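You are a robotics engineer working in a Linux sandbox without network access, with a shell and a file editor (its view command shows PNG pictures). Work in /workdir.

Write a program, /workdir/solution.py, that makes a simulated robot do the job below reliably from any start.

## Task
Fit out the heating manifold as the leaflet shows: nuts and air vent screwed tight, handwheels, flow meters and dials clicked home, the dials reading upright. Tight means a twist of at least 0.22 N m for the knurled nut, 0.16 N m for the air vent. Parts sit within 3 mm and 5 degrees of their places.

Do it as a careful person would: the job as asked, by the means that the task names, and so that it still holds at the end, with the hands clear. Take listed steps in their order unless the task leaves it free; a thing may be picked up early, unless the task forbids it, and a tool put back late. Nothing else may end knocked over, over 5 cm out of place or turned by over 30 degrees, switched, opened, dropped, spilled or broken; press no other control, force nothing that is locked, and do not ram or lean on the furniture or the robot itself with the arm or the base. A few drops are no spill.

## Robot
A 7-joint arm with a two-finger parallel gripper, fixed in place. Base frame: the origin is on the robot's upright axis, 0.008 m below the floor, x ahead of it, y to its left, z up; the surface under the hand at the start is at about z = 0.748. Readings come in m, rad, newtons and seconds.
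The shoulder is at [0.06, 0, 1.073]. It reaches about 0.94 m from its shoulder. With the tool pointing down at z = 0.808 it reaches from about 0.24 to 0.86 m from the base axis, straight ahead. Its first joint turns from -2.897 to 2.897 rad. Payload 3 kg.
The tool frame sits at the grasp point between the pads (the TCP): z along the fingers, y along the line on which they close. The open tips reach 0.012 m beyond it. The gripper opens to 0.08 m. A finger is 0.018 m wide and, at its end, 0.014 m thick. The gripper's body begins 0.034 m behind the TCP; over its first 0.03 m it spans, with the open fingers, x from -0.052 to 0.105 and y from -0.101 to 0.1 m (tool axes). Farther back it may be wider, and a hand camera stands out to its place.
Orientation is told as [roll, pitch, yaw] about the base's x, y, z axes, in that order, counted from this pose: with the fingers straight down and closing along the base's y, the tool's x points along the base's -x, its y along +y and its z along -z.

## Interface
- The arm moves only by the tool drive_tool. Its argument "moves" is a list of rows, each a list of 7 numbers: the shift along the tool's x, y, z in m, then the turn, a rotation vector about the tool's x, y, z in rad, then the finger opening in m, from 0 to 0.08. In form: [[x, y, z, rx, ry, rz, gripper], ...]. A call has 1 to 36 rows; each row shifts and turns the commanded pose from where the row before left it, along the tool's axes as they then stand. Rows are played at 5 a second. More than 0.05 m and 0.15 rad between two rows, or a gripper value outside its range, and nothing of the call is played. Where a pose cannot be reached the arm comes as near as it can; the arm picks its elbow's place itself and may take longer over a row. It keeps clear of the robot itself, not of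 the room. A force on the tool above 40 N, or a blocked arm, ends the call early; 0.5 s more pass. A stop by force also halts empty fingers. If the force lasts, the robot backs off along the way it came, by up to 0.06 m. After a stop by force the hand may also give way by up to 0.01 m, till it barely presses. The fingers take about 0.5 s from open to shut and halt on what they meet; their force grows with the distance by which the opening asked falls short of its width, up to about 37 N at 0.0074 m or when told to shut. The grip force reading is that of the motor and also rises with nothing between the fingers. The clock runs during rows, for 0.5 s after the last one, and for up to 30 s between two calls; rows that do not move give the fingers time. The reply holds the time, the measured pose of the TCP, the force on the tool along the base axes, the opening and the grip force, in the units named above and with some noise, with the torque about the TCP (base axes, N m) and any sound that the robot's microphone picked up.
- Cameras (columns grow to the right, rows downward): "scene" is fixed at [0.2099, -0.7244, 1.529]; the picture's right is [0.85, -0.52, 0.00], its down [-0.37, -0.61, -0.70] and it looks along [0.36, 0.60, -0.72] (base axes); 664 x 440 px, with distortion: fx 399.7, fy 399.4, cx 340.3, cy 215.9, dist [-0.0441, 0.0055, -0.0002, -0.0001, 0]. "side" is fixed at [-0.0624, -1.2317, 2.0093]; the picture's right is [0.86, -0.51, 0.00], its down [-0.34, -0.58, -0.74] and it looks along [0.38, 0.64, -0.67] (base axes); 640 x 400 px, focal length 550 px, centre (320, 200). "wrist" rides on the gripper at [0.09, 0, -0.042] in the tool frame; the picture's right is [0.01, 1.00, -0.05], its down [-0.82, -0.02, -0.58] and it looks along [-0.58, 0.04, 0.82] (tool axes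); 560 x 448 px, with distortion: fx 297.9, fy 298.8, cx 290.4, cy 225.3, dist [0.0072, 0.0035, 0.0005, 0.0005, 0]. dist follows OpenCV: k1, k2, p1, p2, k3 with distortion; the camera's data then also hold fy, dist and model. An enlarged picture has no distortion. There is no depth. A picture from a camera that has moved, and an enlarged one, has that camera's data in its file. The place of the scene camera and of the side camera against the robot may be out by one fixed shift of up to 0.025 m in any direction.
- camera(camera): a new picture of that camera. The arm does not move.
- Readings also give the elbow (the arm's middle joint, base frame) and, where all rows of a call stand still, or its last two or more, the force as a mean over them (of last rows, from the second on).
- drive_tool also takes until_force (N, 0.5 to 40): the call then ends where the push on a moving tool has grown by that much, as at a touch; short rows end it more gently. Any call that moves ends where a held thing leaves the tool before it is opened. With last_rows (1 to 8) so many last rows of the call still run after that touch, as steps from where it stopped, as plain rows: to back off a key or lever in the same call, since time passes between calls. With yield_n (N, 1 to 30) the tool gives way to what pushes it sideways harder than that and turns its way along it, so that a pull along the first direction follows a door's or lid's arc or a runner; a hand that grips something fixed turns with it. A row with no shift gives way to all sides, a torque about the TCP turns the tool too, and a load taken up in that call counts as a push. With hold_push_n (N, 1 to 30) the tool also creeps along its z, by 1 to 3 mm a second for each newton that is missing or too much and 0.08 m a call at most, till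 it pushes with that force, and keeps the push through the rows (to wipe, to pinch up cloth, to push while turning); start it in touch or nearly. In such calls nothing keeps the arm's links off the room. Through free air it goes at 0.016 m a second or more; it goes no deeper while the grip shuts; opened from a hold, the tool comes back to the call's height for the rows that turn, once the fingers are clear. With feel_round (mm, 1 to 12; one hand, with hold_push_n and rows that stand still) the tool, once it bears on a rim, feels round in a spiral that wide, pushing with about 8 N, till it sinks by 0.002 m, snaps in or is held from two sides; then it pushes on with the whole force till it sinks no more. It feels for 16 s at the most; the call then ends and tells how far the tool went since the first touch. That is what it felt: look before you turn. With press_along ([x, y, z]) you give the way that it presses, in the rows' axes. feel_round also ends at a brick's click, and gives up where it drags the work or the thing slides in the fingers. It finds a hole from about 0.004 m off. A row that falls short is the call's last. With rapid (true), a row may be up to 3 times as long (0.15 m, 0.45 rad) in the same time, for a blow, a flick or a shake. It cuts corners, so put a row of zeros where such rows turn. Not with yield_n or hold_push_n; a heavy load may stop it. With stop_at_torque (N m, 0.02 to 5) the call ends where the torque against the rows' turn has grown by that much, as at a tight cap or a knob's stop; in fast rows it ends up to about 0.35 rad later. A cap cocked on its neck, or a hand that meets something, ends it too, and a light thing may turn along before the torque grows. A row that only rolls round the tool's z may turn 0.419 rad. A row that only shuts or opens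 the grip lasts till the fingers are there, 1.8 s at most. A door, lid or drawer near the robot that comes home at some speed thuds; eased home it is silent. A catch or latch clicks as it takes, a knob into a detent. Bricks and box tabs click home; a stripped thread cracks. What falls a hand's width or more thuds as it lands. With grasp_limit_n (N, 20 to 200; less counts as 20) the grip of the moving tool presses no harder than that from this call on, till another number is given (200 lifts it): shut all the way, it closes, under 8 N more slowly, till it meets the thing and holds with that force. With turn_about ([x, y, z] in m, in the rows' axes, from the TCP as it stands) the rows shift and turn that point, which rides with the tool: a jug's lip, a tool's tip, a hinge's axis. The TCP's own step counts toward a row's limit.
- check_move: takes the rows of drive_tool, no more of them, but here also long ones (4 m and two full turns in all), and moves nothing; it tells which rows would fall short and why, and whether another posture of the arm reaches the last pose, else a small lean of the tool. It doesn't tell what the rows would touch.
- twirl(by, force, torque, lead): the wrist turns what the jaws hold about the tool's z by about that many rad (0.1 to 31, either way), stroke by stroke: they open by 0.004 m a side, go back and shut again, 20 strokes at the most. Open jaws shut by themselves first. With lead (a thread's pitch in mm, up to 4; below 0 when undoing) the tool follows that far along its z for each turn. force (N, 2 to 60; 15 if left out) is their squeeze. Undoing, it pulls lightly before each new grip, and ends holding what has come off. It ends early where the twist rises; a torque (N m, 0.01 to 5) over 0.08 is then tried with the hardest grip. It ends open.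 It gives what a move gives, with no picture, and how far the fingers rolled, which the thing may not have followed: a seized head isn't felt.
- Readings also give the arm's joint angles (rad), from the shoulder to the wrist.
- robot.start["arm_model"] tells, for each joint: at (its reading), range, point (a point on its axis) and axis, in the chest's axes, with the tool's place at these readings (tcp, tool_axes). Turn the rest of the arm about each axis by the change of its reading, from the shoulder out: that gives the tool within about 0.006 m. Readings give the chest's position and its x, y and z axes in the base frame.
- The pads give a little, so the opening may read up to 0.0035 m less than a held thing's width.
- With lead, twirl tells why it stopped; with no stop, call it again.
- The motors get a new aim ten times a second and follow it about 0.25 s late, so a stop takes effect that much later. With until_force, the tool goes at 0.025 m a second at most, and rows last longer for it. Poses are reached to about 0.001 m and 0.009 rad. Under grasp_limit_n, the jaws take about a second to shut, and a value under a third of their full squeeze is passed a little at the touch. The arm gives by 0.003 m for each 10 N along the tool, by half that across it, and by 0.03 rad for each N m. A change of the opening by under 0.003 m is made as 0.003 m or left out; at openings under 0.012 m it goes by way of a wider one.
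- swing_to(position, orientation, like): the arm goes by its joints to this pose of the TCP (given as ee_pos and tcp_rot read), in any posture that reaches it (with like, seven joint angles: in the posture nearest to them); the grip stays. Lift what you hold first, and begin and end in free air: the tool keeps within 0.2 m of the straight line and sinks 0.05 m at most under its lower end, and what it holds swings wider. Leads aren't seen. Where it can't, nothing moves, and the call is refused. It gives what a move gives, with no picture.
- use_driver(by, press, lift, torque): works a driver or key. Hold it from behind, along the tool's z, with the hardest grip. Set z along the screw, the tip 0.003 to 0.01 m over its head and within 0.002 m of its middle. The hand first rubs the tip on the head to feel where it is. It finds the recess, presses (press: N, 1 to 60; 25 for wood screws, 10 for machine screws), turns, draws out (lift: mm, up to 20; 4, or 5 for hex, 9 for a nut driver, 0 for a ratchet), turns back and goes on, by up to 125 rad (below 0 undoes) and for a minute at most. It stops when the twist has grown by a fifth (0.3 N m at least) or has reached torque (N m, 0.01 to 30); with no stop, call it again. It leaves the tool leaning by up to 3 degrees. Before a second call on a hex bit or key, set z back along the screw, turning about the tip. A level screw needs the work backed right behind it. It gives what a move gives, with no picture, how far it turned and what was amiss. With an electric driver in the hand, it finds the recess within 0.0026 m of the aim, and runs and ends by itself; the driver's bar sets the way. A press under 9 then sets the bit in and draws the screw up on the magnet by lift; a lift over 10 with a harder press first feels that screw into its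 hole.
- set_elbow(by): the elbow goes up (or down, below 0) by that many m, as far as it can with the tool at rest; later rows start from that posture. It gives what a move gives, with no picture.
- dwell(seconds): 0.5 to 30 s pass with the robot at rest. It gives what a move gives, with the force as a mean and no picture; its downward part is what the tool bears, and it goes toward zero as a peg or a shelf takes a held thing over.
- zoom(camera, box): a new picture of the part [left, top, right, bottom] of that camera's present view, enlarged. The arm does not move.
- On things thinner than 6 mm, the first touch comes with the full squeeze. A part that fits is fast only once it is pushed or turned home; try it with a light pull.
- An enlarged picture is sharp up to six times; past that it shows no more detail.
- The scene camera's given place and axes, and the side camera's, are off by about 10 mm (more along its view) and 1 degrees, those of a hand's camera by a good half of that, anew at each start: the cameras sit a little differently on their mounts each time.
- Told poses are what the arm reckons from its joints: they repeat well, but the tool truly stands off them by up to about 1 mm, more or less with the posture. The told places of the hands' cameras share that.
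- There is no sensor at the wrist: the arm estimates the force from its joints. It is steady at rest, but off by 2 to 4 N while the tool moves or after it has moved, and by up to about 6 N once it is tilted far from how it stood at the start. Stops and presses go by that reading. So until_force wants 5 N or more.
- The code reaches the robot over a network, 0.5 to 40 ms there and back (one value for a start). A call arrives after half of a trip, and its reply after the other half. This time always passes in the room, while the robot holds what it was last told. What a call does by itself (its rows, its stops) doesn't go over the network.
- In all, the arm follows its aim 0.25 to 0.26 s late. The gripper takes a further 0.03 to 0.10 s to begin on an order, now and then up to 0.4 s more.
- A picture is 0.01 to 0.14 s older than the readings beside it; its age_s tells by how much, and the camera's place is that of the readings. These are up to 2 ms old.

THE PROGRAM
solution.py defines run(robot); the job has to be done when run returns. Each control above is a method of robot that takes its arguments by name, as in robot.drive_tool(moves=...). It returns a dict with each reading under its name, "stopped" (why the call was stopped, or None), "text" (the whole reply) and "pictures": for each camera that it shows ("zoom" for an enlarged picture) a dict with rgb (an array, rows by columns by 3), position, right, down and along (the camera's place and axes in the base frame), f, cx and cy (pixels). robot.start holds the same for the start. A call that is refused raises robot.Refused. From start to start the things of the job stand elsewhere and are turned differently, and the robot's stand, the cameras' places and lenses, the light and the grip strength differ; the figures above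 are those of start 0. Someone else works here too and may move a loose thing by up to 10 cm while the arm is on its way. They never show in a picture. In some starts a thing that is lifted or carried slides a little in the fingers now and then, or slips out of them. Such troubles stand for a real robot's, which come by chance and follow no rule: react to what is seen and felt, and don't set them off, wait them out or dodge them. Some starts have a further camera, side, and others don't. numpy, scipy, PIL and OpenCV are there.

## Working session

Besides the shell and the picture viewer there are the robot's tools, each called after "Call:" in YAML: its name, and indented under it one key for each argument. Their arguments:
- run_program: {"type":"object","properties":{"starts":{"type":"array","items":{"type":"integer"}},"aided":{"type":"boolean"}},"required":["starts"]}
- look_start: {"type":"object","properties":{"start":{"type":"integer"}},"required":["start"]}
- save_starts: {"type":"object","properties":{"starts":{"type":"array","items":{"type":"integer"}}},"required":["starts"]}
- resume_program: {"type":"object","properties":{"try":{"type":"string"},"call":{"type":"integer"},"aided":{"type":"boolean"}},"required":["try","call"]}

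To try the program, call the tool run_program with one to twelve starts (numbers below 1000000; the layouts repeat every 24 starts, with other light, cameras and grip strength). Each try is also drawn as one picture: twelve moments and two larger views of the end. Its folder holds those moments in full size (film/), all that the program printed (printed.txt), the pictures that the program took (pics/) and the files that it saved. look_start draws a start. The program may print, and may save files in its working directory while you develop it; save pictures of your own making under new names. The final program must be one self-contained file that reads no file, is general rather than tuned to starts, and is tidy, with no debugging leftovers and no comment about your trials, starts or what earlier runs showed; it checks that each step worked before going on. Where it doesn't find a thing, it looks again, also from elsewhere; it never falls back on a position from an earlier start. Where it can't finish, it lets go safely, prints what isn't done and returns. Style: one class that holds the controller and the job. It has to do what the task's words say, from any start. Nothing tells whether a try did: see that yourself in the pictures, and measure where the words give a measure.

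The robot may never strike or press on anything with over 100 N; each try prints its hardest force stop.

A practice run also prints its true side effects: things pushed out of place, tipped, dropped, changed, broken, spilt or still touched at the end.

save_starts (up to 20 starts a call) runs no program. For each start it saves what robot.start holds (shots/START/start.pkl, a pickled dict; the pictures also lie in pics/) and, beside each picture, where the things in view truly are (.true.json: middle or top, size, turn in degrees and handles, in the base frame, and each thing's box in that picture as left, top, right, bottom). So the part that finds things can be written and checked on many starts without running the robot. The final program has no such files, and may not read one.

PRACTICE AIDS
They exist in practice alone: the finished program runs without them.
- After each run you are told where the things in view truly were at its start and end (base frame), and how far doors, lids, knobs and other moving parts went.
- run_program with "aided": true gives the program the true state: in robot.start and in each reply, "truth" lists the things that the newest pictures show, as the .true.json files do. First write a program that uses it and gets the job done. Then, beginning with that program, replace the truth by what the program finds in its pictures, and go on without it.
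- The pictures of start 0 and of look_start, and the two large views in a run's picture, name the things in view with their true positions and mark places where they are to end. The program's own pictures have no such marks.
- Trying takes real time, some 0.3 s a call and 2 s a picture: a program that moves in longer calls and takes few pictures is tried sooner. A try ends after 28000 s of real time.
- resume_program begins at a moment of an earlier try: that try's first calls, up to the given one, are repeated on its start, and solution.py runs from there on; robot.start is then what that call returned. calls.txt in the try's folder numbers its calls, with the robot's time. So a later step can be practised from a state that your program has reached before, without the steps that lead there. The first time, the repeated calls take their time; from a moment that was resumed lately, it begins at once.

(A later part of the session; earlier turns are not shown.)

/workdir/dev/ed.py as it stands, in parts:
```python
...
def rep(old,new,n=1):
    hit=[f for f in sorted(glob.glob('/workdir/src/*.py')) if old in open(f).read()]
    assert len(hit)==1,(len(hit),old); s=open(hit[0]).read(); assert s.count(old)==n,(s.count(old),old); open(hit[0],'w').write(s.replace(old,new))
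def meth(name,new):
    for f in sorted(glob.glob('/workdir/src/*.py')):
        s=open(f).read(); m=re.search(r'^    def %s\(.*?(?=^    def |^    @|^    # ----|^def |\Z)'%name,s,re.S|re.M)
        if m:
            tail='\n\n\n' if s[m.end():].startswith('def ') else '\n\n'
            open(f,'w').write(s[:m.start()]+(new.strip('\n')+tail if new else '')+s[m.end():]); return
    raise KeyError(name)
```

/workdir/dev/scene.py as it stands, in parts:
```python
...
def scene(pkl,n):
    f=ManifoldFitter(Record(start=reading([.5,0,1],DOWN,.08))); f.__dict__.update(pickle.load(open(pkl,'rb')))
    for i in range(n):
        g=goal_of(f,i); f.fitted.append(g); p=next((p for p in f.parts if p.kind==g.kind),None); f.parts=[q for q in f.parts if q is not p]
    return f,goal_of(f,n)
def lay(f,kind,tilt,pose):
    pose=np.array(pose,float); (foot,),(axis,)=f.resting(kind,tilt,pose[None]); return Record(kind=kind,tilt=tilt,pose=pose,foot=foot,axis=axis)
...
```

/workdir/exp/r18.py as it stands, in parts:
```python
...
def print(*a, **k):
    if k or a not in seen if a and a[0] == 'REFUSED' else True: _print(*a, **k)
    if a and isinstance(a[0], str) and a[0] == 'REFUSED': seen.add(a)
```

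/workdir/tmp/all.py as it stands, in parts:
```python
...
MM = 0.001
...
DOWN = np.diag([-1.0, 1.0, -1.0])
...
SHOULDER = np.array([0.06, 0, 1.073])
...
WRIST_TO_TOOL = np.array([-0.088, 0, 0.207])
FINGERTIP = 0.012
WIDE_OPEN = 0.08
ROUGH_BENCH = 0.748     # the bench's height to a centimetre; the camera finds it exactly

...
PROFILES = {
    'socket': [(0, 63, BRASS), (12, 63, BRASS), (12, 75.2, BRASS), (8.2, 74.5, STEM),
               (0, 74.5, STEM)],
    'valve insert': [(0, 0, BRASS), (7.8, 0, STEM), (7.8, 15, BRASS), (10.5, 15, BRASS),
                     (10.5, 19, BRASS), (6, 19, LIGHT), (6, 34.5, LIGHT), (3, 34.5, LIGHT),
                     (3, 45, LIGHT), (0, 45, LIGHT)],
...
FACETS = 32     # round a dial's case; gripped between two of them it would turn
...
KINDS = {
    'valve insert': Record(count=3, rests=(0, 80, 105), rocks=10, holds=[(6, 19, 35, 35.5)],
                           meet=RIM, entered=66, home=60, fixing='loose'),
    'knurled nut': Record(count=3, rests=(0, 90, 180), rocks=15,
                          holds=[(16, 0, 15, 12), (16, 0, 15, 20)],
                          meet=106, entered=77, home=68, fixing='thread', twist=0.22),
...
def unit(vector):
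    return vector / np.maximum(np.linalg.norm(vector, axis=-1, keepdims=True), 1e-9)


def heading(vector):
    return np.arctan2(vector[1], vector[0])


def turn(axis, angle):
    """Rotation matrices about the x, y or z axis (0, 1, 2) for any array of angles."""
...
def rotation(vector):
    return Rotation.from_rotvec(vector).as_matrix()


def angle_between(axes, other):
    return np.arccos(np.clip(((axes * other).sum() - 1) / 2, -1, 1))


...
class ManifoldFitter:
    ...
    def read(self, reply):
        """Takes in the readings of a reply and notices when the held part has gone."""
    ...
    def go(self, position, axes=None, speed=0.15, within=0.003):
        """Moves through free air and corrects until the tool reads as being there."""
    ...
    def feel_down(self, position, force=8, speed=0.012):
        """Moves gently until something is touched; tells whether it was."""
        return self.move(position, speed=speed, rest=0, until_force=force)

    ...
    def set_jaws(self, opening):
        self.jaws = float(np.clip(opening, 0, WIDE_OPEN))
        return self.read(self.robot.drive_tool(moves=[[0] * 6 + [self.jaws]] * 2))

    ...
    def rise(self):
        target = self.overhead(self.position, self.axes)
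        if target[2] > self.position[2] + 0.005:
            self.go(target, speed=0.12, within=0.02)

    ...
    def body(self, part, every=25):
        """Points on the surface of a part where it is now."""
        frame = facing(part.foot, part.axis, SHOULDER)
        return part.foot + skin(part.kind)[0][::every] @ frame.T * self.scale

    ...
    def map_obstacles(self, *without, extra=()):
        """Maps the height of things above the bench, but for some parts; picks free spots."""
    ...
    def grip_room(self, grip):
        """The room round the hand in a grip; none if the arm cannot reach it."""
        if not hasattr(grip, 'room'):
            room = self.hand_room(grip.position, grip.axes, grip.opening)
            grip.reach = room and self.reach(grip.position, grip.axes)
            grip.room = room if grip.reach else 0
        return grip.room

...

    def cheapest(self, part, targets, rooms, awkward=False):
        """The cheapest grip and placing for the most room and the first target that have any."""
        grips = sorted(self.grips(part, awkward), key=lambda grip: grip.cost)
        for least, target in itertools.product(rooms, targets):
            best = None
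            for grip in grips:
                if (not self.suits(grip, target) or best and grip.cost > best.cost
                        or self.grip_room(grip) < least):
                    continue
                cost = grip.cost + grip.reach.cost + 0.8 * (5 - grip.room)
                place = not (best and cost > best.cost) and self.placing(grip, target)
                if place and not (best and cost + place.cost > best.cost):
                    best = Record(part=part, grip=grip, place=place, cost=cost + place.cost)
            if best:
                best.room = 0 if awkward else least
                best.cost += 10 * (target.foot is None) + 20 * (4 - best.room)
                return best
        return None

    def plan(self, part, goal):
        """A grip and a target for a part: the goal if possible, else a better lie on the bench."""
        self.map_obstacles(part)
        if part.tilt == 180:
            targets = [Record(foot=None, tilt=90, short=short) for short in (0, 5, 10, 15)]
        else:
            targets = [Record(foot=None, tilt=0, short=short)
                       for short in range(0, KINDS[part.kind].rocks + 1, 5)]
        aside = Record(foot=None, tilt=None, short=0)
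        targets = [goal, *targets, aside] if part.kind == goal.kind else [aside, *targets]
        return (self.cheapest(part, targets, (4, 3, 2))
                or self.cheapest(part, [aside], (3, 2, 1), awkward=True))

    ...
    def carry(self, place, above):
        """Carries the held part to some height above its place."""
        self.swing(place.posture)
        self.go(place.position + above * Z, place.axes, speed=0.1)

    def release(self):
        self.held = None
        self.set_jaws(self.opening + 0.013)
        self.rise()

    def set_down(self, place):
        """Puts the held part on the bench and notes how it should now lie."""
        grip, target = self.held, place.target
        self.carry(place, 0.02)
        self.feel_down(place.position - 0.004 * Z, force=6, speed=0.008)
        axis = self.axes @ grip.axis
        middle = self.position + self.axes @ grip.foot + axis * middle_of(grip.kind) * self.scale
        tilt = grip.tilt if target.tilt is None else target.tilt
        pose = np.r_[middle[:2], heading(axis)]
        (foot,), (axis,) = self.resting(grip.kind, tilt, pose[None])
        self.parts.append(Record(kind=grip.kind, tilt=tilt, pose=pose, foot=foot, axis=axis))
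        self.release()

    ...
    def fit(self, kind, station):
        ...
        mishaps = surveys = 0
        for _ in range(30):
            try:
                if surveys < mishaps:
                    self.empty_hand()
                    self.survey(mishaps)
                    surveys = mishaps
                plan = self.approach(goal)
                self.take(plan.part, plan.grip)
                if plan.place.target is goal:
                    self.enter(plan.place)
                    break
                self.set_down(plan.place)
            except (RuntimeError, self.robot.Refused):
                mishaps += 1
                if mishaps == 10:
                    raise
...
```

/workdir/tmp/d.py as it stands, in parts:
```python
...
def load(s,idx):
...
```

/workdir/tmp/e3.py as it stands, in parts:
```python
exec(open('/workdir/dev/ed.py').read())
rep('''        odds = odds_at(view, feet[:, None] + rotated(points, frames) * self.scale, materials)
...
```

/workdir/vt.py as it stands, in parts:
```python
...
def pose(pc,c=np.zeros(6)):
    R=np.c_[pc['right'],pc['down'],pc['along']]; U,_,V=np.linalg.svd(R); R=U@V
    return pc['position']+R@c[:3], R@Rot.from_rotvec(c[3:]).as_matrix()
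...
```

```bash
cd /workdir && cat dev/scene.py dev/t_126.py dev/t_mc.py dev/build.py dev/wrap.py dev/load.py dev/ed.py dev/tr.sh; ls runs | tail -30; tail -20 tmp/mc1.txt tmp/mc2.txt
```

```text
exec(open('/workdir/dev/load.py').read())
import collections,copy
STEPS=[(k,(x,REAR)) for k in ('valve insert','knurled nut') for x in CIRCUITS]+[('air vent',(VENT_X,REAR))]+[(k,(x,REAR)) for k,x in zip(WHEEL_COLOURS,CIRCUITS)]+[('flow meter',(x,FRONT)) for x in CIRCUITS]+[(k,(DIAL_X,y)) for k,y in zip(DIALS,(REAR,FRONT))]
def goal_of(f,i): k,st=STEPS[i]; return Record(kind=k,foot=f.on_manifold([*st,KINDS[k].home]),axis=Z,tilt=0,short=0)
def scene(pkl,n):
    f=ManifoldFitter(Record(start=reading([.5,0,1],DOWN,.08))); f.__dict__.update(pickle.load(open(pkl,'rb')))
    for i in range(n):
        g=goal_of(f,i); f.fitted.append(g); p=next((p for p in f.parts if p.kind==g.kind),None); f.parts=[q for q in f.parts if q is not p]
    return f,goal_of(f,n)
def lay(f,kind,tilt,pose):
    pose=np.array(pose,float); (foot,),(axis,)=f.resting(kind,tilt,pose[None]); return Record(kind=kind,tilt=tilt,pose=pose,foot=foot,axis=axis)
def save(f,path): pickle.dump({k:v for k,v in f.__dict__.items() if k not in ('robot','heights','finger_points','hand_points')},open(path,'wb'))
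exec(open('/workdir/dev/scene.py').read())
f,g=scene('runs/047_start127/end.pkl',14); save(f,'tmp/s127.pkl')
f,goal=scene('runs/046_start126/end.pkl',6); save(f,'tmp/s126.pkl')
f.parts=[p for p in f.parts if p.kind!='air vent']; p=lay(f,'air vent',90,[.9,-.21,np.radians(-102)]); f.parts.append(p)
print('leaflet',np.int32(f.fixtures[-1]*1000).tolist(),f.scale,f.origin)
f.map_obstacles(p); C=collections.Counter()
for g in f.grips(p,True):
    fr=f.room(g.position+f.fingers(g.opening)@g.axes.T); hr=f.room(g.position-.003*Z+f.hand_points@g.axes.T)
    if not(fr and hr): 
        C['blocked',len(inverse(g.position,g.axes))>0]+=1; continue
    ik=len(inverse(g.position,g.axes))>0; ik2=len(inverse(f.overhead(g.position,g.axes),g.axes))>0; r=bool(f.reach(g.position,g.axes))
    short=next((d for d in range(0,100,5) if len(inverse(g.position-unit(g.position-SHOULDER)*d*MM,g.axes))),100)
    C['free',short,ik2,r]+=1
    if short<=10: print('  yaw %.0f lean %.0f'%(np.degrees(heading(g.axes[:,0])),np.degrees(np.arccos(-g.axes[2,2]))),'camup' if g.axes[2,0]>0 else 'camdown',g.level,'%.3f'%g.opening,fr,hr,short,ik2,r)
for k in sorted(C): print(k,C[k])
exec(open('/workdir/dev/scene.py').read())
rng=np.random.default_rng(int(sys.argv[1])); bad=[]; N=collections.Counter()
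for run in sorted(glob.glob('runs/'+sys.argv[2]+'_*')):
    for n in range(15):
        f,goal=scene(run+'/state0.pkl',n); src=[p for p in f.parts if p.kind==goal.kind]
        if not src: continue
        src=src[0]; f.parts=[]; f.map_obstacles()
        for rep in range(3):
            for _ in range(100):
                tilt=rng.choice([t for t in KINDS[src.kind].rests if src.kind not in SLENDER+('air vent',) or t%180])
                d=rng.exponential(.05); xy=src.pose[:2]+d*turn(2,rng.uniform(0,7))[:2,0]
                p=lay(f,src.kind,tilt,[*xy,rng.uniform(-3.14,3.14)])
                way=np.linspace([*src.pose[:2],f.origin[2]+.003],[*xy,f.origin[2]+.003],50)
                if f.room(f.body(p)*[1,1,0]+(f.origin[2]+.003)*Z) and f.room(way): break
            res='ok' if any(f.grip_room(g)>=2 for g in f.grips(p)) else 'awk' if any(f.grip_room(g) for g in f.grips(p,True)) else 'none'
            N[res]+=1
            if res!='ok': print(res,run[5:],n,p.kind,tilt,np.int32((p.foot-f.origin)@f.frame/MM)[:2],'r %.3f d %.0f'%(np.linalg.norm(np.r_[xy,.75]-SHOULDER),d*1000),flush=True); bad.append((res,run,n,p))
print(N); pickle.dump(bad,open('tmp/bad%s.pkl'%sys.argv[2],'wb'))
import glob,sys
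s=''.join(open(f).read() for f in sorted(glob.glob('/workdir/src/*.py')))
o=dict(a.split('=',1) for a in sys.argv[1:] if '=' in a)
if 'final' not in sys.argv: s=s.replace('mishaps += 1','mishaps += 1; self.on_trouble()').replace('mishaps == 10','mishaps == 10 or self.looping()')+open('/workdir/dev/wrap.py').read()+f"RESUME={o.get('resume')!r}\nUNTIL={o.get('until',99)}\n"+(open(o['extra']).read() if 'extra' in o else '')
compile(s,'x','exec'); open('/workdir/solution.py','w').write(s); print(s.count('\n'),'lines')


# ======== development harness ========
import pickle, time, traceback, copy, os
np.set_printoptions(precision=1, suppress=True, linewidth=250)
START = int(os.getcwd().split('start')[-1].split('_')[0]); LOG = open('trace.txt', 'w')
def log(*a): print(*a, file=LOG, flush=True)
class Spy:
    feels = 0
    def __init__(s, r): s.r, s.start, s.Refused, s.n, s.t, s.pic, s.truth = r, r.start if 'wrist' in r.start['pictures'] else dict(r.start, pictures=r.camera(camera='wrist')['pictures']), r.Refused, 0, 0, None, None
    def __getattr__(s, name):
        def call(**k):
            s.n += 1; s.feels += 'feel_round' in k
            try: r = getattr(s.r, name)(**k)
            except s.Refused as e: log('      REFUSED', name, e); print('REFUSED', name, str(e)[:150]); raise
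            if 'moves' in k: m = np.array(k['moves']); k = dict(k, moves='%d %s' % (len(m), m[:, :6].sum(0) * 1000))
            if name == 'swing_to': k = {'like': np.round(k['like'], 2).tolist(), 'dq': round(float(np.abs(np.array(r['joint angles']) - k['like']).max()), 2)}
            s.t = r.get('t', s.t)
            if r.get('pictures'): s.pic = dict(list(r['pictures'].values())[0]); s.pic['rgb'] = None; s.pic['n'] = s.n; s.truth = r.get('truth')
            x = {a: b for a, b in r.items() if 'stopped' not in a and a not in ('text', 't', 'ee_pos', 'tcp_rot', 'force', 'moment', 'opening', 'grasp_force', 'joint angles', 'elbow', 'chest position', 'chest axes', 'pictures', 'truth', "joints allow a turn about the tool's z of", 'mean force', 'stops so far')}
            log('     ', s.n, s.t, name, *k.values(), '>', *([np.array(r['ee_pos']) * 1000, 'F', r['force'], 'Mz', r['moment'][2], 'o', r['opening'], r['grasp_force'], *(['q', np.round(r['joint angles'], 1).tolist()] if name == 'twirl' or 'limit' in (r['stopped'] or '') else []), (r['stopped'] or '')[:60], x or ''] if 'ee_pos' in r else []))
            if 'heard' in r and r['heard'] not in ('snap', 'thud'): print('heard', r['heard'], s.n)
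            return r
        return call
def state(f): return copy.deepcopy({k: v for k, v in f.__dict__.items() if k not in ('robot', 'heights', 'finger_points', 'hand_points', 'notes', 'events')})
class Dev(ManifoldFitter):
    notes = []; events = []
    def asked(s, *a): return True
    def note(s, *a): log('  ', *a)
    def event(s, what, st, **k):
        s.events.append(dict(k, what=what, state=st, pic=s.robot.pic, truth=s.robot.truth)); pickle.dump(s.events, open('events.pkl', 'wb'))
    def local(s, p): return (p - s.origin) @ s.frame / s.scale
    def look(s):
        v = super().look(); fr = traceback.extract_stack(); who = fr[-3].name if fr[-2].name == 'visit' else fr[-2].name
        s.event(who, state(s)); return v
    def inspect(s, t, V):
        s.target = t; s.nviews = len(V); p = super().inspect(t, V); s.note('inspect', p.kind, p.tilt, 'moved', (p.pose - t.pose) * [1000, 1000, 57], 'e%.2f c%.1f' % (p.edges, p.colours), len(s.parts)); return p
    def survey(s, *a):
        t = time.process_time(); super().survey(*a); m = ' '.join(sorted(p.kind[:3] + (str(p.tilt) if p.tilt != KINDS[p.kind].rests[0] else '') for p in s.parts))
        s.note('survey', m, '%.0fs' % (time.process_time() - t))
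        odd = {k[:3]: n for k in KINDS if (n := sum(p.kind == k for p in s.parts) - s.wanted(k))}
        if odd or len(s.blocks) != 2: print('survey', s.robot.n, len(s.blocks), odd)
    def approach(s, *a):
        p = super().approach(*a); g = p.grip
        s.note('plan', g.kind, s.local(p.part.foot), 'room', g.room, 'pitch %.0f' % np.degrees(np.arccos(-g.axes[2, 2])), 'level', g.level, 'to', 'seat' if p.place.target.foot is not None else (p.place.target.tilt, p.place.target.short)); return p
    def feel_down(s, *a, **k):
        r = super().feel_down(*a, **k)
        if s.held: s.note('foot', s.local(s.position + s.axes @ s.held.foot), r)
        return r
    def enter(s, t):
        s.pecks = s.robot.feels
        try: super().enter(t)
        finally:
            n = s.robot.feels - s.pecks; s.note('feels', n, s.held and s.local(s.position + s.axes @ s.held.foot)); s.notes.append('f' * n)
    def withstands(s, *a):
        t = super().withstands(*a); s.note('twist', t); s.notes.append('+' if t else '-'); return t
    def move(s, p, *a, **k):
        r = super().move(p, *a, **k)
        if not r: log('          err', (s.position - p) * 1000, Rotation.from_matrix(s.aim[1].T @ s.axes).as_rotvec() * 1000)
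        return r
    def set_down(s, *a): s.notes.append('s'); return super().set_down(*a)
    seen = []
    def looping(s): return len(s.seen) > 3 and len(set(s.seen[-4:])) == 1 and 'slipped' not in s.seen[-1]
    def on_trouble(s):
        import sys
        e = sys.exc_info()[1]; s.seen.append(str(e)); s.note('TROUBLE', e, s.local(s.position))
        if 'slipped' in str(e): s.notes.append('(slip %d)' % s.robot.n)
        else: print('trouble', s.robot.n, str(e)[:100])
    def carry(s, place, above):
        super().carry(place, above)
        if s.robot.truth: s.look()
    def fit(s, kind, st):
        if any(p.kind == kind and np.allclose(s.local(p.foot)[:2], st, atol=5) for p in s.fitted): return
        if len(s.fitted) >= UNTIL or not s.asked(kind, st): return
        pickle.dump(state(s), open('state%d.pkl' % len(s.fitted), 'wb')); log('STEP', len(s.fitted), kind, st, 'after call', s.robot.n, 't', s.robot.t)
        s.notes.append('|' + kind[0].upper()); super().fit(kind, st)
    def prepare(s):
        if RESUME:
            s.__dict__.update(pickle.load(open(RESUME, 'rb'))); s.read(s.robot.start); s.map_obstacles(); return list(WHEEL_COLOURS)
        return super().prepare()
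def run(robot):
    f = Dev(Spy(robot)); t = time.time()
    try: f.run()
    except Exception: print(traceback.format_exc()[-900:])
    print(''.join(f.notes), 'fitted', len(f.fitted), 't %.0f real %.0f cpu %.0f' % (f.robot.t, time.time() - t, time.process_time()), 'yaw %.1f' % np.degrees(heading(f.frame[:, 0])))
    pickle.dump(state(f), open('end.pkl', 'wb'))
import glob,sys,pickle,time,os
sys.path[:0]=['/workdir']
os.environ.setdefault('OPENBLAS_NUM_THREADS','1')
SRC=''.join(open(f).read() for f in sorted(glob.glob('/workdir/src/*.py')))
open('/workdir/tmp/all.py','w').write(SRC)
exec(compile(SRC,'/workdir/tmp/all.py','exec'))
from mont import mont
np.set_printoptions(precision=2,suppress=True,linewidth=200)
def kind_of(t): return {'dial thermometer':'thermometer'}.get(t['name'],t['name'])
def reading(p,R,o,q=None): return {'ee_pos':p,'tcp_rot':Rotation.from_matrix(R@DOWN).as_euler('xyz'),'opening':o,'joint angles':q if q is not None else np.zeros(7),'stopped':None,'pictures':{'wrist':{'position':p+R@[.087,0,-.043],'along':R@[-.58,0,.82]}}}
def draw(f,v,parts,k=1,solids=()):
    im=cv2.resize(v.rgb[...,::-1],None,fx=k,fy=k,interpolation=cv2.INTER_CUBIC)
    for p in parts:
        P=f.outline(v,p.kind,p.foot,p.axis)[0]; q=np.int32((project(v,P[in_picture(v,P)])+.5)*k); im[q[:,1],q[:,0]]=(255,0,255)
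    for s in solids:
        cv2.drawContours(im,[c*k for c in cv2.findContours(np.uint8(silhouette(v,[s])),0,1)[0]],-1,(0,0,255))
    return im
def events(run,what=None):
    for e in pickle.load(open(f'/workdir/runs/{run}/events.pkl','rb')):
        if what is None or e['what'] in what: yield e
def restore(run,e):
    f=ManifoldFitter.__new__(ManifoldFitter); f.finger_points=box_points(FINGER,4.6)*MM; f.hand_points=box_points(HAND,10)*MM; f.heights=None; f.__dict__.update(e['state'])
    pic=dict(e['pic']); pic['rgb']=cv2.imread(pic_file(run,pic['n']))[...,::-1].copy()
    return f,f.view_of(pic)
def pic_file(run,n):
    N=[int(l.split()[0]) for l in open(f'/workdir/runs/{run}/trace.txt') if l.startswith('      ') and l.split()[0].isdigit() and l.split()[2] in ('camera','zoom')]
    F=sorted(glob.glob(f'/workdir/runs/{run}/pics/*.png'),key=lambda f:int(os.path.basename(f).split('_')[0]))
    return F[len(F)-len(N)+N.index(n)]
import re,glob
def rep(old,new,n=1):
    hit=[f for f in sorted(glob.glob('/workdir/src/*.py')) if old in open(f).read()]
    assert len(hit)==1,(len(hit),old); s=open(hit[0]).read(); assert s.count(old)==n,(s.count(old),old); open(hit[0],'w').write(s.replace(old,new))
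def meth(name,new):
    for f in sorted(glob.glob('/workdir/src/*.py')):
        s=open(f).read(); m=re.search(r'^    def %s\(.*?(?=^    def |^    @|^    # ----|^def |\Z)'%name,s,re.S|re.M)
        if m:
            tail='\n\n\n' if s[m.end():].startswith('def ') else '\n\n'
            open(f,'w').write(s[:m.start()]+(new.strip('\n')+tail if new else '')+s[m.end():]); return
    raise KeyError(name)
#!/bin/bash
# tr.sh run from to
awk -v a=$2 -v b=$3 '/^      [0-9]/{n=$1} n>=a&&n<=b' /workdir/runs/$1/trace.txt | sed 's/  */ /g; s/drive_tool/d/; s/stopped in row/stop/' | grep -v err | sed -E 's/8 5 .[^]]*]/feel/; s/swing_to/s/; s/the force on the tool changed.*/touch/' | cut -c1-${4:-230}
041_start83
042_start15
042_start18
043_start18
044_start36
044_start37
044_start38
044_start39
044_start40
044_start41
044_start42
044_start43
044_start44
044_start45
044_start46
044_start47
045_start120
045_start121
045_start122
045_start123
045_start124
045_start125
045_start126
045_start127
045_start128
045_start129
045_start130
045_start131
046_start126
047_start127tail: option used in invalid context -- 2
```

```bash
cd /workdir && ls runs/045_start127 runs/047_start127; sed -n 465,520p runs/045_start127/calls.txt | cut -c1-200; for f in tmp/mc1.txt tmp/mc2.txt; do tail -n 45 $f; done
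```

```text
runs/045_start127:
calls.txt
film
film.png
pics
printed.txt
solution.py

runs/047_start127:
calls.txt
end.pkl
events.pkl
film
film.png
pics
printed.txt
solution.py
trace.txt
465 1430.3 s drive_tool
466 1436.1 s swing_to
467 1437.4 s drive_tool
468 1438.9 s drive_tool
469 1439.0 s camera
470 1439.5 s zoom
471 1441.5 s drive_tool
472 1445.6 s drive_tool
473 1447.2 s drive_tool
474 1448.3 s drive_tool
475 1450.0 s drive_tool
476 1452.3 s swing_to
477 1453.6 s drive_tool
478 1453.6 s camera
479 1455.8 s swing_to
480 1456.7 s drive_tool
481 1456.7 s camera
482 1458.1 s swing_to
483 1459.0 s drive_tool
484 1459.0 s camera
485 1461.0 s swing_to
486 1461.9 s drive_tool
487 1461.9 s camera
488 1464.1 s swing_to
489 1465.0 s drive_tool
490 1465.0 s camera
491 1472.4 s swing_to
492 1473.3 s drive_tool
493 1473.3 s camera
494 1495.9 s swing_to
495 1497.0 s drive_tool
496 1498.7 s drive_tool
497 1498.7 s camera
498 1501.2 s drive_tool
499 1505.8 s drive_tool
500 1506.9 s drive_tool
501 1508.2 s drive_tool
502 1510.7 s drive_tool
503 1512.6 s swing_to
504 1513.8 s drive_tool
505 1513.8 s camera
506 1516.4 s swing_to
507 1518.0 s drive_tool
508 1518.1 s camera
509 1519.6 s swing_to
510 1520.5 s drive_tool
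511 1520.5 s camera
512 1522.5 s swing_to
513 1523.4 s drive_tool
514 1523.4 s camera
515 1525.2 s swing_to
516 1526.1 s drive_tool
517 1526.1 s camera
518 1527.9 s swing_to
519 1528.8 s drive_tool
520 1528.9 s camera
none 024_start50 0 valve insert 105 [-236  177] r 0.892 d 6
none 024_start50 12 flow meter 99 [415 192] r 0.972 d 57
awk 024_start50 12 flow meter 99 [404 128] r 0.892 d 56
none 024_start51 1 valve insert 80 [-520  101] r 0.949 d 105
awk 024_start51 1 valve insert 80 [-445  125] r 0.928 d 13
awk 024_start51 10 flow meter 99 [114 162] r 0.864 d 1
awk 024_start51 10 flow meter 99 [ 76 172] r 0.884 d 24
none 024_start52 2 valve insert 105 [-380  164] r 0.953 d 93
none 024_start52 2 valve insert 105 [-307  188] r 0.938 d 2
none 024_start52 2 valve insert 80 [-356  263] r 0.996 d 61
awk 024_start52 10 flow meter 99 [103 165] r 0.805 d 59
awk 024_start52 12 flow meter 99 [300 228] r 0.894 d 58
none 024_start53 0 valve insert 105 [ -2 187] r 0.849 d 48
none 024_start53 6 air vent 90 [473 265] r 0.987 d 66
none 024_start53 6 air vent 90 [470 221] r 0.962 d 39
awk 024_start54 0 valve insert 80 [-247  -16] r 0.782 d 10
awk 024_start54 1 valve insert 105 [-162  125] r 0.852 d 16
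none 024_start54 1 valve insert 105 [-101  107] r 0.847 d 25
none 024_start54 1 valve insert 105 [-122  114] r 0.853 d 1
none 024_start54 3 knurled nut 180 [-219  196] r 0.945 d 72
awk 024_start54 6 air vent 90 [431 106] r 0.924 d 1
none 024_start54 6 air vent 90 [349 215] r 0.959 d 86
none 024_start54 13 pressure gauge 0 [-356  213] r 1.007 d 69
none 024_start54 13 pressure gauge 0 [-377  209] r 1.012 d 74
none 024_start56 5 knurled nut 90 [-542  213] r 1.047 d 212
awk 024_start56 13 pressure gauge 90 [ 45 127] r 0.781 d 26
none 024_start58 12 flow meter 99 [845 163] r 1.213 d 384
none 024_start59 1 valve insert 80 [-477  145] r 0.963 d 58
none 024_start59 1 valve insert 105 [-473  197] r 0.990 d 64
none 024_start59 1 valve insert 80 [-367  296] r 1.038 d 135
awk 024_start59 3 knurled nut 180 [ 17 103] r 0.817 d 28
awk 024_start59 3 knurled nut 180 [ 38 108] r 0.823 d 47
awk 024_start59 3 knurled nut 180 [-17 106] r 0.817 d 12
awk 024_start72 0 valve insert 105 [-383  -17] r 0.734 d 55
none 024_start97 2 valve insert 105 [-144  301] r 0.962 d 119
none 024_start97 11 flow meter 99 [337 283] r 0.981 d 112
awk 024_start97 11 flow meter 99 [385 261] r 0.944 d 41
Counter({'ok': 503, 'none': 22, 'awk': 15})
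none 044_start36 2 valve insert 80 [-423  145] r 0.931 d 70
awk 044_start36 12 flow meter 99 [ 87 107] r 0.723 d 27
awk 044_start36 14 thermometer 59 [-53 120] r 0.743 d 8
awk 044_start38 1 valve insert 80 [ -87 -140] r 0.510 d 88
none 044_start39 2 valve insert 105 [-455  250] r 0.963 d 60
none 044_start40 2 valve insert 80 [-463  182] r 0.968 d 52
none 044_start40 2 valve insert 105 [-467  165] r 0.975 d 63
awk 044_start40 10 flow meter 99 [150 107] r 0.739 d 20
awk 044_start40 11 flow meter 99 [212 261] r 0.870 d 90
none 044_start41 2 valve insert 105 [-599  181] r 0.939 d 151
none 044_start43 0 valve insert 80 [-305  314] r 1.039 d 130
none 044_start43 0 valve insert 105 [-331  213] r 0.937 d 5
awk 044_start43 2 valve insert 105 [-427   81] r 0.894 d 105
awk 044_start43 10 flow meter 99 [12 94] r 0.762 d 1
awk 044_start43 10 flow meter 99 [59 93] r 0.759 d 6
awk 044_start43 10 flow meter 99 [69 87] r 0.767 d 13
none 044_start44 10 flow meter 99 [164 366] r 0.946 d 104
awk 044_start44 10 flow meter 99 [183 339] r 0.917 d 71
awk 044_start45 10 flow meter 99 [ 14 153] r 0.792 d 17
awk 044_start45 14 thermometer 90 [-89 130] r 0.769 d 30
none 044_start46 1 valve insert 80 [-254  245] r 0.936 d 20
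awk 044_start46 1 valve insert 105 [-244  246] r 0.914 d 4
none 044_start47 0 valve insert 105 [-167  116] r 0.752 d 28
awk 044_start47 14 thermometer 90 [201 282] r 0.926 d 7
none 044_start47 14 thermometer 90 [215 289] r 0.948 d 29
Counter({'ok': 515, 'awk': 14, 'none': 11})
```

```bash
cd /workdir && cat > tmp/t1.py <<'E'
exec(open('/workdir/dev/scene.py').read())
f,g=scene('runs/047_start127/end.pkl',14)
for kind in KINDS:
    for tilt in KINDS[kind].rests:
        if tilt%180:
            p=lay(f,kind,tilt,[.5,0,0]); b=f.body(p,1); 
            lo,hi=b[b[:,0].argmin()],b[b[:,0].argmax()]
            print(kind,tilt,'len',PROFILES[kind][-1][1],'ext %.1f'%((hi[0]-lo[0])/f.scale),'z ends',(lo[2]-f.origin[2])/f.scale,(hi[2]-f.origin[2])/f.scale,'mid off',((lo[0]+hi[0])/2-(p.foot+p.axis*PROFILES[kind][-1][1]/2*f.scale)[0])/f.scale)
E
python tmp/t1.py; ls runs/045_start127/pics | tail -75 | head -20
```

```text
valve insert 80 len 45 ext 46.1 z ends 15.25191549212334 12.736524866342586 mid off -0.40953415145984184
valve insert 105 len 45 ext 46.1 z ends 7.812200370574328 6.1584041931169695 mid off -0.6031676288450762
knurled nut 90 len 14.4 ext 14.4 z ends 14.282642215987906 31.27674604412185 mid off 0.0
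air vent 90 len 56 ext 56.0 z ends 16.00999999999997 17.071658154762062 mid off -1.1345727432882149e-13
flow meter 99 len 55 ext 56.6 z ends 8.60068589041742 14.568766587567257 mid off -0.01977969892983601
blue handwheel 90 len 22 ext 22.0 z ends 12.441983811337858 2.1132092095255355 mid off 0.0
green handwheel 90 len 22 ext 22.0 z ends 12.441983811337858 2.1132092095255355 mid off 0.0
yellow handwheel 90 len 22 ext 22.0 z ends 12.441983811337858 2.1132092095255355 mid off 0.0
pressure gauge 59 len 39 ext 47.3 z ends 13.231535250739542 9.670828233543764 mid off 3.0198957820861945
pressure gauge 90 len 39 ext 39.0 z ends 22.009999999999934 38.73309046892129 mid off 0.0
thermometer 59 len 39 ext 47.3 z ends 13.231535250739542 9.670828233543764 mid off 3.0198957820861945
thermometer 90 len 39 ext 39.0 z ends 22.009999999999934 38.73309046892129 mid off 0.0
622_wrist.png
625_wrist.json
625_wrist.png
629_wrist.json
629_wrist.png
637_wrist.json
637_wrist.png
640_wrist.json
640_wrist.png
643_wrist.json
643_wrist.png
646_wrist.json
646_wrist.png
650_wrist.json
650_wrist.png
653_wrist.json
653_wrist.png
657_wrist.json
657_wrist.png
665_wrist.json
```

```bash
cd /workdir && for r in runs/0{24,27,30,33,44}_*; do [ -f $r/trace.txt ] && grep -v ' err ' $r/trace.txt | grep -B1 'TROUBLE.*slipped' | grep -v '^--' | sed 's/  */ /g' | awk -v r=${r##*/} 'NR%2==1{a=$1" "$3; s=$0} NR%2==0{print r, a, $3,$4, $(NF-2),$(NF-1),$NF}'; done | cut -c1-120
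```

```text
024_start54 122 drive_tool knurled nut -51.8 -135.8 121.4]
024_start72 133 drive_tool knurled nut [-237.4 205.8 176.1]
024_start72 357 drive_tool thermometer slipped 400.4 -216.8 127.8]
027_start74 55 drive_tool valve insert [-218.7 178.3 185.9]
027_start74 355 drive_tool flow meter [316.3 -68.5 118.7]
027_start75 feels None knurled nut [-225.1 -116.3 194.4]
027_start75 182 swing_to knurled nut [-297.5 -219.2 177.5]
027_start75 223 drive_tool knurled nut [-294.8 -214.5 188.9]
027_start75 270 drive_tool air vent 218.6 -103.9 109.6]
027_start75 332 drive_tool blue handwheel [-448.9 -59.4 188.9]
027_start75 450 drive_tool flow meter 269. -198.6 152.9]
027_start79 80 drive_tool valve insert [-266.9 151.8 142.4]
030_start104 114 drive_tool knurled nut [-248.5 154.3 138.8]
030_start76 287 drive_tool flow meter 239.6 -241.1 155.1]
044_start36 feels None flow meter 340.1 -171.3 211.3]
044_start36 359 drive_tool flow meter [365.8 278.6 203.3]
044_start37 feels None yellow handwheel [-218. -34.5 202.5]
044_start37 410 drive_tool thermometer slipped 174.5 -155.6 162.6]
044_start43 147 drive_tool knurled nut [-214.6 149.8 151.7]
044_start43 274 drive_tool flow meter [-318.6 -203.5 135.4]
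044_start43 405 drive_tool thermometer slipped [-25.6 105.9 184.6]
044_start45 111 drive_tool knurled nut [-484.6 -20.2 184.6]
044_start47 356 drive_tool thermometer slipped [183.5 265.2 142.7]
```

```bash
cd /workdir && for a in "044_start45 108 111" "044_start43 144 147" "044_start43 271 274" "027_start75 179 182" "027_start75 267 270"; do dev/tr.sh $a 200; echo; done; grep -n -B4 'feels 0 None' runs/044_start3[67]/trace.txt runs/027_start75/trace.txt | grep -v ' err ' | sed 's/  */ /g' | cut -c1-230
```

```text
 108 230.8 d 5 [36.5 3.2 0. 0. 0. 0. ] > [655.2 485. 835. ] F [1.2, -1.2, 0.7] Mz -0.11 o 0.048 0.0 
 109 235.1 d 19 [ 0. 0. 90.4 0. 0. 0. ] 10 > [655.3 484.6 744.5] F [0.0, -1.3, 1.4] Mz 0.04 o 0.048 0.0 
 110 236.2 d 2 [0. 0. 0. 0. 0. 0.] > [655.3 484.5 744.5] F [-0.1, -1.4, 1.6] Mz 0.03 o 0.0333 36.0 
 111 238.6 d 10 [ -0.3 -0.5 -181. 0. 0. 0. ] > [655.4 484.7 926.1] F [1.2, -1.1, 0.8] Mz -0.32 o 0.0 25.3 stop 10: the held thing left the tool; the command {'heard': 'thud'}
 TROUBLE the knurled nut slipped out of the fingers [-484.6 -20.2 184.6]

 144 452.7 d 3 [1.2 3.4 0.1 0. 0. 0. ] > [815. 259.9 826. ] F [-1.8, -1.1, 0.5] Mz -0.19 o 0.0456 0.1 
 145 456.0 d 14 [ 0. 0. 69.6 0. 0. 0. ] 10 > [815. 260.5 756.6] F [-0.5, 0.1, 1.1] Mz -0.17 o 0.0456 0.1 
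 146 457.1 d 2 [0. 0. 0. 0. 0. 0.] > [814.8 260.2 756.3] F [-0.7, -0.2, 0.6] Mz -0.18 o 0.0328 27.4 
 147 458.9 d 10 [ -0.2 -0.2 -174.1 0. 0. 0. ] > [814.7 260. 893.8] F [-1.2, -0.6, -0.7] Mz -0.25 o 0.0 21.2 stop 7: the held thing left the tool; the commande {'heard': 'thud'}
 TROUBLE the knurled nut slipped out of the fingers [-214.6 149.8 151.7]

 271 873.1 d 5 [ 41.4 2.3 -15.2 -12.8 0. -35.2] > [448.9 380.2 835.4] F [-0.1, 0.5, 1.3] Mz -0.2 o 0.0294 0.0 
 272 877.0 d 17 [28.6 0. 78.4 0. 0. 0. ] 10 > [448.9 380.6 750.9] F [-0.7, -0.2, 0.4] Mz -0.1 o 0.0294 0.0 
 273 878.2 d 2 [0. 0. 0. 0. 0. 0.] > [448.9 380.7 752. ] F [-0.5, -0.4, 1.0] Mz -0.19 o 0.0143 27.6 
 274 879.8 d 10 [ -61.1 -0.3 -167.9 0. 0. 0. ] > [448.7 380.1 876.8] F [0.1, -0.6, 0.5] Mz -0.47 o 0.0 19.2 stop 6: the held thing left the tool; the commande 
 TROUBLE the flow meter slipped out of the fingers [-318.6 -203.5 135.4]

 179 608.5 d 16 [32.5 0. 69.6 0. 0. 0. ] 10 > [299.4 535.5 761.6] F [0.8, 0.8, 0.9] Mz -0.12 o 0.047 0.1 
 180 610.1 d 2 [0. 0. 0. 0. 0. 0.] > [299.4 535.5 761.6] F [0.7, 0.9, 0.8] Mz -0.15 o 0.0323 39.1 
 181 612.6 d 10 [ -75.4 -0.2 -161.6 0. 0. 0. ] > [299.3 535.3 939.7] F [1.3, -0.1, -0.1] Mz -0.14 o 0.0323 39.4 
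 182 616.9 s [2.23, 0.12, -0.59, 2.43, -1.15, 1.02, -0.74] 0.36 > [171. 473.4 928.3] F [0.3, 1.8, 0.7] Mz -0.2 o 0.0 30.7 the held thing left the tool; the commanded pose is now the {'heard': 'thud'}
 TROUBLE the knurled nut slipped out of the fingers [-297.5 -219.2 177.5]

 267 927.9 d 4 [20.2 2. -8.9 3.8 0. 8.2] > [632.4 180.7 848.9] F [1.3, -0.5, 1.4] Mz 0.14 o 0.0456 0.1 
 268 932.0 d 18 [36.9 0. 79.2 0. 0. 0. ] 10 > [633.1 180.6 761.3] F [0.7, -1.5, 2.0] Mz 0.09 o 0.0456 0.1 
 269 933.1 d 2 [0. 0. 0. 0. 0. 0.] > [633. 180.6 761.3] F [0.8, -1.6, 1.9] Mz 0.08 o 0.0323 39.4 
 270 934.5 d 10 [ -75.3 -0.2 -161.6 0. 0. 0. ] > [632.6 180.5 858.1] F [0.5, -1.0, 0.5] Mz -0.12 o 0.0 30.4 stop 5: the held thing left the tool; the commande 
 TROUBLE the air vent slipped out of the fingers [ 218.6 -103.9 109.6]

runs/044_start36/trace.txt-451- 278 967.9 drive_tool 2 [0. 0. 0. 0. 0. 0.] > [ 410.1 -299.7 756. ] F [0.2, 0.0, 1.4] Mz 0.23 o 0.0127 45.3 
runs/044_start36/trace.txt-452- 279 970.5 drive_tool 10 [ -75.2 0.1 -161.7 0. 0. 0. ] > [ 410.2 -299.3 934.2] F [0.0, 0.3, -2.2] Mz 0.12 o 0.0127 45.1 
runs/044_start36/trace.txt-454- 280 971.9 swing_to [0.18, 0.06, -0.27, 2.29, -0.83, 1.17, -1.87] 1.06 > [ 432.9 -269.2 942.4] F [-0.7, -0.6, 0.5] Mz 0.22 o 0.0 34.7 the held thing left the tool; the commanded pose is now the {'hea
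runs/044_start36/trace.txt:455: feels 0 None
--
runs/044_start37/trace.txt-409- 256 915.6 drive_tool 2 [0. 0. 0. 0. 0. 0.] > [515.5 409.9 762.9] F [-1.9, 1.0, -0.1] Mz -0.19 o 0.0319 28.7 
runs/044_start37/trace.txt-410- 257 918.1 drive_tool 10 [ 0.4 0.1 -181. 0. 0. 0. ] > [515.8 410. 944. ] F [-2.2, -0.6, -1.3] Mz -0.1 o 0.0319 28.5 
runs/044_start37/trace.txt-412- 258 919.6 swing_to [0.03, 0.39, 0.0, 1.88, 0.0, 0.87, 0.7] 0.58 > [611.4 282.3 943.5] F [0.2, -3.7, -0.5] Mz -0.11 o 0.0 22.8 the held thing left the tool; the commanded pose is now the {'heard': 't
runs/044_start37/trace.txt:413: feels 0 None
--
runs/027_start75/trace.txt-228- 147 514.0 drive_tool 2 [0. 0. 0. 0. 0. 0.] > [167. 473. 758.4] F [-0.7, -0.1, 1.9] Mz -0.08 o 0.0323 39.4 
runs/027_start75/trace.txt-229- 148 516.6 drive_tool 10 [ 0.1 -0.1 -181. 0. 0. 0. ] > [166.8 473.1 939.8] F [0.2, -0.5, 1.3] Mz 0.01 o 0.0323 38.7 
runs/027_start75/trace.txt-231- 149 517.9 swing_to [0.62, 0.57, 0.0, 1.6, -0.0, 0.97, -0.17] 0.68 > [299.1 495.7 945.8] F [11.4, -6.0, -3.6] Mz -0.14 o 0.0 26.8 the held thing left the tool; the commanded pose is now the {'heard':
runs/027_start75/trace.txt:232: feels 0 None
```

```bash
cd /workdir && cat > tmp/e1.py <<'E'
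exec(open('/workdir/dev/ed.py').read())
meth('grips','''
    def grip(self, part, axes, level, width, gap, shift=(0, 0, 0)):
        """The tool round a part at some level of its axis, but no lower than the bench allows."""
        opening = min(width + 2 * gap, WIDE_OPEN)
        position = part.foot + part.axis * level * self.scale + axes @ shift
        depth = np.abs(axes[2]) @ [0.009, opening / 2 + 0.014, FINGERTIP]
        position = position + unit(Z - axes[:, 1] * axes[2, 1]) * max(
            0, self.origin[2] + depth + 0.002 - position[2])
        cost = (angle_between(self.axes, axes) > 0.35) + sum(
            4 if angle_between(other.axes, axes) < 0.5 else 2
            for other in self.tried if np.linalg.norm(other.position - position) < 0.015)
        return Record(kind=part.kind, tilt=part.tilt, position=position, axes=axes, level=level,
                      opening=opening, width=width, foot=(part.foot - position) @ axes,
                      axis=part.axis @ axes, cost=cost)

    def contact(self, grip, low, high):
        """How many millimetres of a stretch of the part's axis lie between the pads."""
        band = grip.foot + np.arange(low + 0.5, high)[:, None] * grip.axis * self.scale
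        return (np.abs(band[:, ::2] - PAD_MIDDLE) < PAD_REACH).all(1).sum()

    def grips(self, part):
        """Grips in which the pads hold a resting part squarely, free of obstacles or not."""
        holds = [(2 * radius, *band) for radius, *band in KINDS[part.kind].holds]
        if part.tilt % 180:
            ways = itertools.product((0, 180), (0, 8, -8, 16, -16), holds)
            bearing = part.pose[2]
        else:
            ways = itertools.product((np.arange(FACETS) + 0.5) * 360 / FACETS, (0,), holds)
            bearing = getattr(part, 'up', heading(self.frame[:, 1]))
        for (yaw, roll, (width, low, high, level)), pitch, gap in itertools.product(
                ways, range(-50, 51, 5), (0.007, 0.003)):
            axes = (rotation(part.axis * np.radians(roll)) @ turn(2, bearing + np.radians(yaw))
                    @ turn(1, np.radians(pitch)) @ DOWN)
            grip = self.grip(part, axes, level, width * self.scale, gap)
            contact, grip.up = self.contact(grip, low, high), turn(2, bearing) @ X @ axes
            grip.cost += (0.15 * max(0, 12 - contact) + abs(roll) / 12 + abs(pitch) / 60
                          + 0.7 * (gap < 0.005))
            if contact >= 5:
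                yield grip

    def pinches(self, part):
        """Makeshift grips from any side on any stretch of a part, which may swing round in them."""
        body, length = self.body(part, every=10) - part.foot, PROFILES[part.kind][-1][1]
        draws = np.random.default_rng(0).uniform(-1, 1, (20000, 7))
        for yaw, roll, pitch, along, across, back, gap in draws:
            axes = turn(2, np.pi * yaw) @ turn(0, 0.4 * roll ** 3) @ turn(1, 1.2 * pitch) @ DOWN
            skew = abs(part.axis @ axes[:, 1])
            level = length / 2 * (1 + along * (1 - skew))
            shift = np.array([0.006 * across, 0, -0.008 * abs(back)])
            points = (body - part.axis * level * self.scale) @ axes - shift
            sides = points[(np.abs(points[:, ::2] - PAD_MIDDLE) < PAD_REACH).all(1), 1]
            if len(sides) < 10:
                continue
            shift[1] = (sides.min() + sides.max()) / 2
            grip = self.grip(part, axes, level, np.ptp(sides), 0.006 + 0.004 * gap, shift)
            contact = self.contact(grip, 0, length)
            grip.cost += (0.15 * max(0, 12 - contact) + 6 * skew * np.sqrt(1 - skew ** 2)
                          + 2 * abs(roll) ** 3 + pitch ** 2 + along ** 2 + across ** 2 + back ** 2)
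            if contact >= 5:
                yield grip
''')
rep('FINGERTIP = 0.012\n','FINGERTIP = 0.012\nPAD_MIDDLE, PAD_REACH = (0, 0.0025), 0.0085     # in the tool\'s x and z\n')
E
python tmp/e1.py; cat > dev/t_bad.py <<'E'
exec(open('/workdir/dev/scene.py').read())
N=collections.Counter()
for res,run,n,p in pickle.load(open('tmp/bad%s.pkl'%sys.argv[1],'rb')):
    r=np.linalg.norm(np.r_[p.pose[:2],.76]-SHOULDER)
    if r>.985: continue
    f,goal=scene(run+'/state0.pkl',n); f.parts=[p]; f.map_obstacles(); t=time.time()
    G=sorted(f.pinches(p),key=lambda g:g.cost); t1=time.time()-t
    ok=[g for g in G if f.grip_room(g)]
    best={k:next(('%.1f'%g.cost for g in ok if g.room>=k),'-') for k in (1,2,3,4,5)}
    print(res,run[5:],p.kind[:6],p.tilt,np.int32((p.foot-f.origin)@f.frame/MM)[:2],'r %.3f'%r,len(G),len(ok),*best.values(),'t %.0f %.0f'%(t1,time.time()-t),flush=True)
E
(timeout 560 python dev/t_bad.py 024 > tmp/o1.txt 2>&1 &) ; timeout 560 python dev/t_bad.py 044 > tmp/o2.txt 2>&1; sleep 5; cat tmp/o1.txt tmp/o2.txt
```

```text
none 024_start50 valve  105 [-236  177] r 0.888 15272 559 1.7 1.7 1.7 1.7 4.7 t 2 5
none 024_start50 flow m 99 [415 192] r 0.968 16793 0 - - - - - t 2 8
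awk 024_start50 flow m 99 [404 128] r 0.889 16799 671 2.2 2.2 2.2 2.5 2.5 t 2 5
none 024_start51 valve  80 [-520  101] r 0.946 17240 60 2.4 2.5 2.5 3.4 - t 2 9
awk 024_start51 valve  80 [-445  125] r 0.925 17213 291 2.7 2.7 2.7 3.6 - t 2 9
awk 024_start51 flow m 99 [114 162] r 0.861 16681 192 2.1 2.7 2.8 4.1 - t 2 5
awk 024_start51 flow m 99 [ 76 172] r 0.881 16710 47 3.5 3.5 3.7 - - t 2 5
none 024_start52 valve  105 [-380  164] r 0.950 14740 1 8.5 - - - - t 2 8
none 024_start52 valve  105 [-307  188] r 0.935 14712 193 1.9 1.9 1.9 1.9 1.9 t 2 8
awk 024_start52 flow m 99 [103 165] r 0.801 16370 366 2.0 2.0 2.1 5.0 - t 2 4
awk 024_start52 flow m 99 [300 228] r 0.890 16310 455 3.2 3.2 3.2 3.2 5.0 t 2 6
none 024_start53 valve  105 [ -2 187] r 0.845 15226 681 2.7 2.7 3.1 3.1 6.8 t 2 4
none 024_start53 air ve 90 [473 265] r 0.984 18781 0 - - - - - t 2 10
none 024_start53 air ve 90 [470 221] r 0.959 18758 1 6.7 6.7 6.7 6.7 - t 2 10
awk 024_start54 valve  80 [-247  -16] r 0.778 16852 1143 1.7 1.7 1.7 2.1 3.6 t 2 5
awk 024_start54 valve  105 [-162  125] r 0.849 14711 28 3.2 3.2 4.7 - - t 2 3
none 024_start54 valve  105 [-101  107] r 0.843 14734 1 5.8 - - - - t 2 3
none 024_start54 valve  105 [-122  114] r 0.849 14751 4 4.4 - - - - t 2 3
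none 024_start54 knurle 180 [-219  196] r 0.942 13470 0 - - - - - t 2 4
awk 024_start54 air ve 90 [431 106] r 0.921 18506 126 2.7 2.7 2.7 2.8 - t 2 9
none 024_start54 air ve 90 [349 215] r 0.955 18455 6 5.9 6.2 6.6 7.2 - t 2 10
awk 024_start56 pressu 90 [ 45 127] r 0.776 19883 87 1.6 1.6 3.2 - - t 2 6
none 044_start36 valve  80 [-423  145] r 0.927 16752 389 1.5 1.5 1.5 1.5 2.0 t 2 9
awk 044_start36 flow m 99 [ 87 107] r 0.719 16194 179 3.5 3.5 3.5 - - t 2 4
awk 044_start36 thermo 59 [-53 120] r 0.739 19036 331 3.2 3.2 4.1 4.8 - t 2 5
awk 044_start38 valve  80 [ -87 -140] r 0.504 17418 742 2.2 2.2 2.2 2.5 2.5 t 2 5
none 044_start39 valve  105 [-455  250] r 0.960 14384 0 - - - - - t 2 8
none 044_start40 valve  80 [-463  182] r 0.965 17386 0 - - - - - t 2 10
none 044_start40 valve  105 [-467  165] r 0.971 15395 0 - - - - - t 2 8
awk 044_start40 flow m 99 [150 107] r 0.735 16850 58 4.4 4.4 4.6 6.1 - t 2 4
awk 044_start40 flow m 99 [212 261] r 0.866 16903 1015 2.0 2.0 2.0 2.2 2.3 t 2 7
none 044_start41 valve  105 [-599  181] r 0.935 14495 362 1.8 1.8 1.8 1.8 1.9 t 2 8
none 044_start43 valve  105 [-331  213] r 0.934 15205 59 2.9 2.9 2.9 3.5 - t 2 5
awk 044_start43 valve  105 [-427   81] r 0.891 15218 517 2.8 2.8 2.8 3.0 3.0 t 2 6
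awk 044_start43 flow m 99 [12 94] r 0.758 16797 85 2.5 2.6 5.7 - - t 2 4
awk 044_start43 flow m 99 [59 93] r 0.755 16743 86 2.1 2.1 2.8 - - t 2 4
awk 044_start43 flow m 99 [69 87] r 0.763 16787 109 3.5 3.5 4.3 - - t 2 4
none 044_start44 flow m 99 [164 366] r 0.942 16368 0 - - - - - t 2 5
awk 044_start44 flow m 99 [183 339] r 0.914 16388 67 3.1 3.1 3.3 3.8 - t 2 6
awk 044_start45 flow m 99 [ 14 153] r 0.788 16853 363 2.1 2.3 2.7 4.4 - t 2 6
awk 044_start45 thermo 90 [-89 130] r 0.765 19971 352 2.0 2.5 2.5 3.7 - t 2 5
none 044_start46 valve  80 [-254  245] r 0.933 16703 65 3.5 3.5 3.7 3.7 - t 2 7
awk 044_start46 valve  105 [-244  246] r 0.911 14608 274 2.0 2.5 2.5 2.5 3.2 t 2 7
none 044_start47 valve  105 [-167  116] r 0.748 14870 756 1.6 1.6 1.6 1.7 3.9 t 2 5
awk 044_start47 thermo 90 [201 282] r 0.922 19945 113 2.1 2.1 2.1 2.2 - t 2 7
none 044_start47 thermo 90 [215 289] r 0.945 19924 0 - - - - - t 2 7
```

```bash
cd /workdir && cat > tmp/e1.py <<'E'
exec(open('/workdir/dev/ed.py').read())
rep('''    def cheapest(self, part, targets, rooms, awkward=False):
        """The cheapest grip and placing for the most room and the first target that have any."""
        grips = sorted(self.grips(part, awkward), key=lambda grip: grip.cost)
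''','''    def cheapest(self, part, targets, rooms, pinch=False):
        """The cheapest grip and placing for the most room and the first target that have any."""
        self.map_obstacles(part, extra=[Record(**vars(part))] if pinch else [])
        grips = sorted((self.pinches if pinch else self.grips)(part), key=lambda grip: grip.cost)
''')
rep('best.room = 0 if awkward else least','best.room = 0 if pinch else least')
rep('''else a better lie on the bench."""
        self.map_obstacles(part)
''','''else a better lie on the bench."""
''')
rep('(3, 2, 1), awkward=True','(3, 2, 1), pinch=True')
meth('take','''
    def take(self, plan):
        """Lowers the open fingers round a part, closes them on it and lifts it."""
        part, grip = plan.part, plan.grip
        anyhow = plan.place.target.tilt is None     # it is only to be moved aside
        self.jaws = grip.opening
        self.tried.append(grip)
        self.go(np.r_[grip.position[:2], self.position[2]], grip.axes, speed=0.08, within=0.0012)
        if self.feel_down(grip.position, force=10, speed=0.025):
            raise RuntimeError(f'the fingers met something beside the {grip.kind}')
        self.set_jaws(0)
        grip.foot[::2] = ((part.foot - self.position) @ self.axes)[::2]
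        if not (0.004 if anyhow else grip.width - 0.005) < self.opening < grip.width + 0.003:
            self.set_jaws(grip.opening)
            raise RuntimeError(f'the fingers did not close on the {grip.kind}')
        self.parts = [other for other in self.parts if other is not part]
        self.held, opening = self.tried.pop(), self.opening
        self.rise()
        if self.opening < opening - 0.0009 and not anyhow:
            self.feel_down(grip.position, force=8, speed=0.025)
            self.release()
            raise RuntimeError(f'the {grip.kind} slid to the edge of the pads')
''')
rep('self.take(plan.part, plan.grip)','self.take(plan)')
rep('self.carry(place, 0.02)','self.carry(place, 0.035)')
E
python tmp/e1.py; python dev/build.py resume=/workdir/tmp/s127.pkl
```

```text
1561 lines
```

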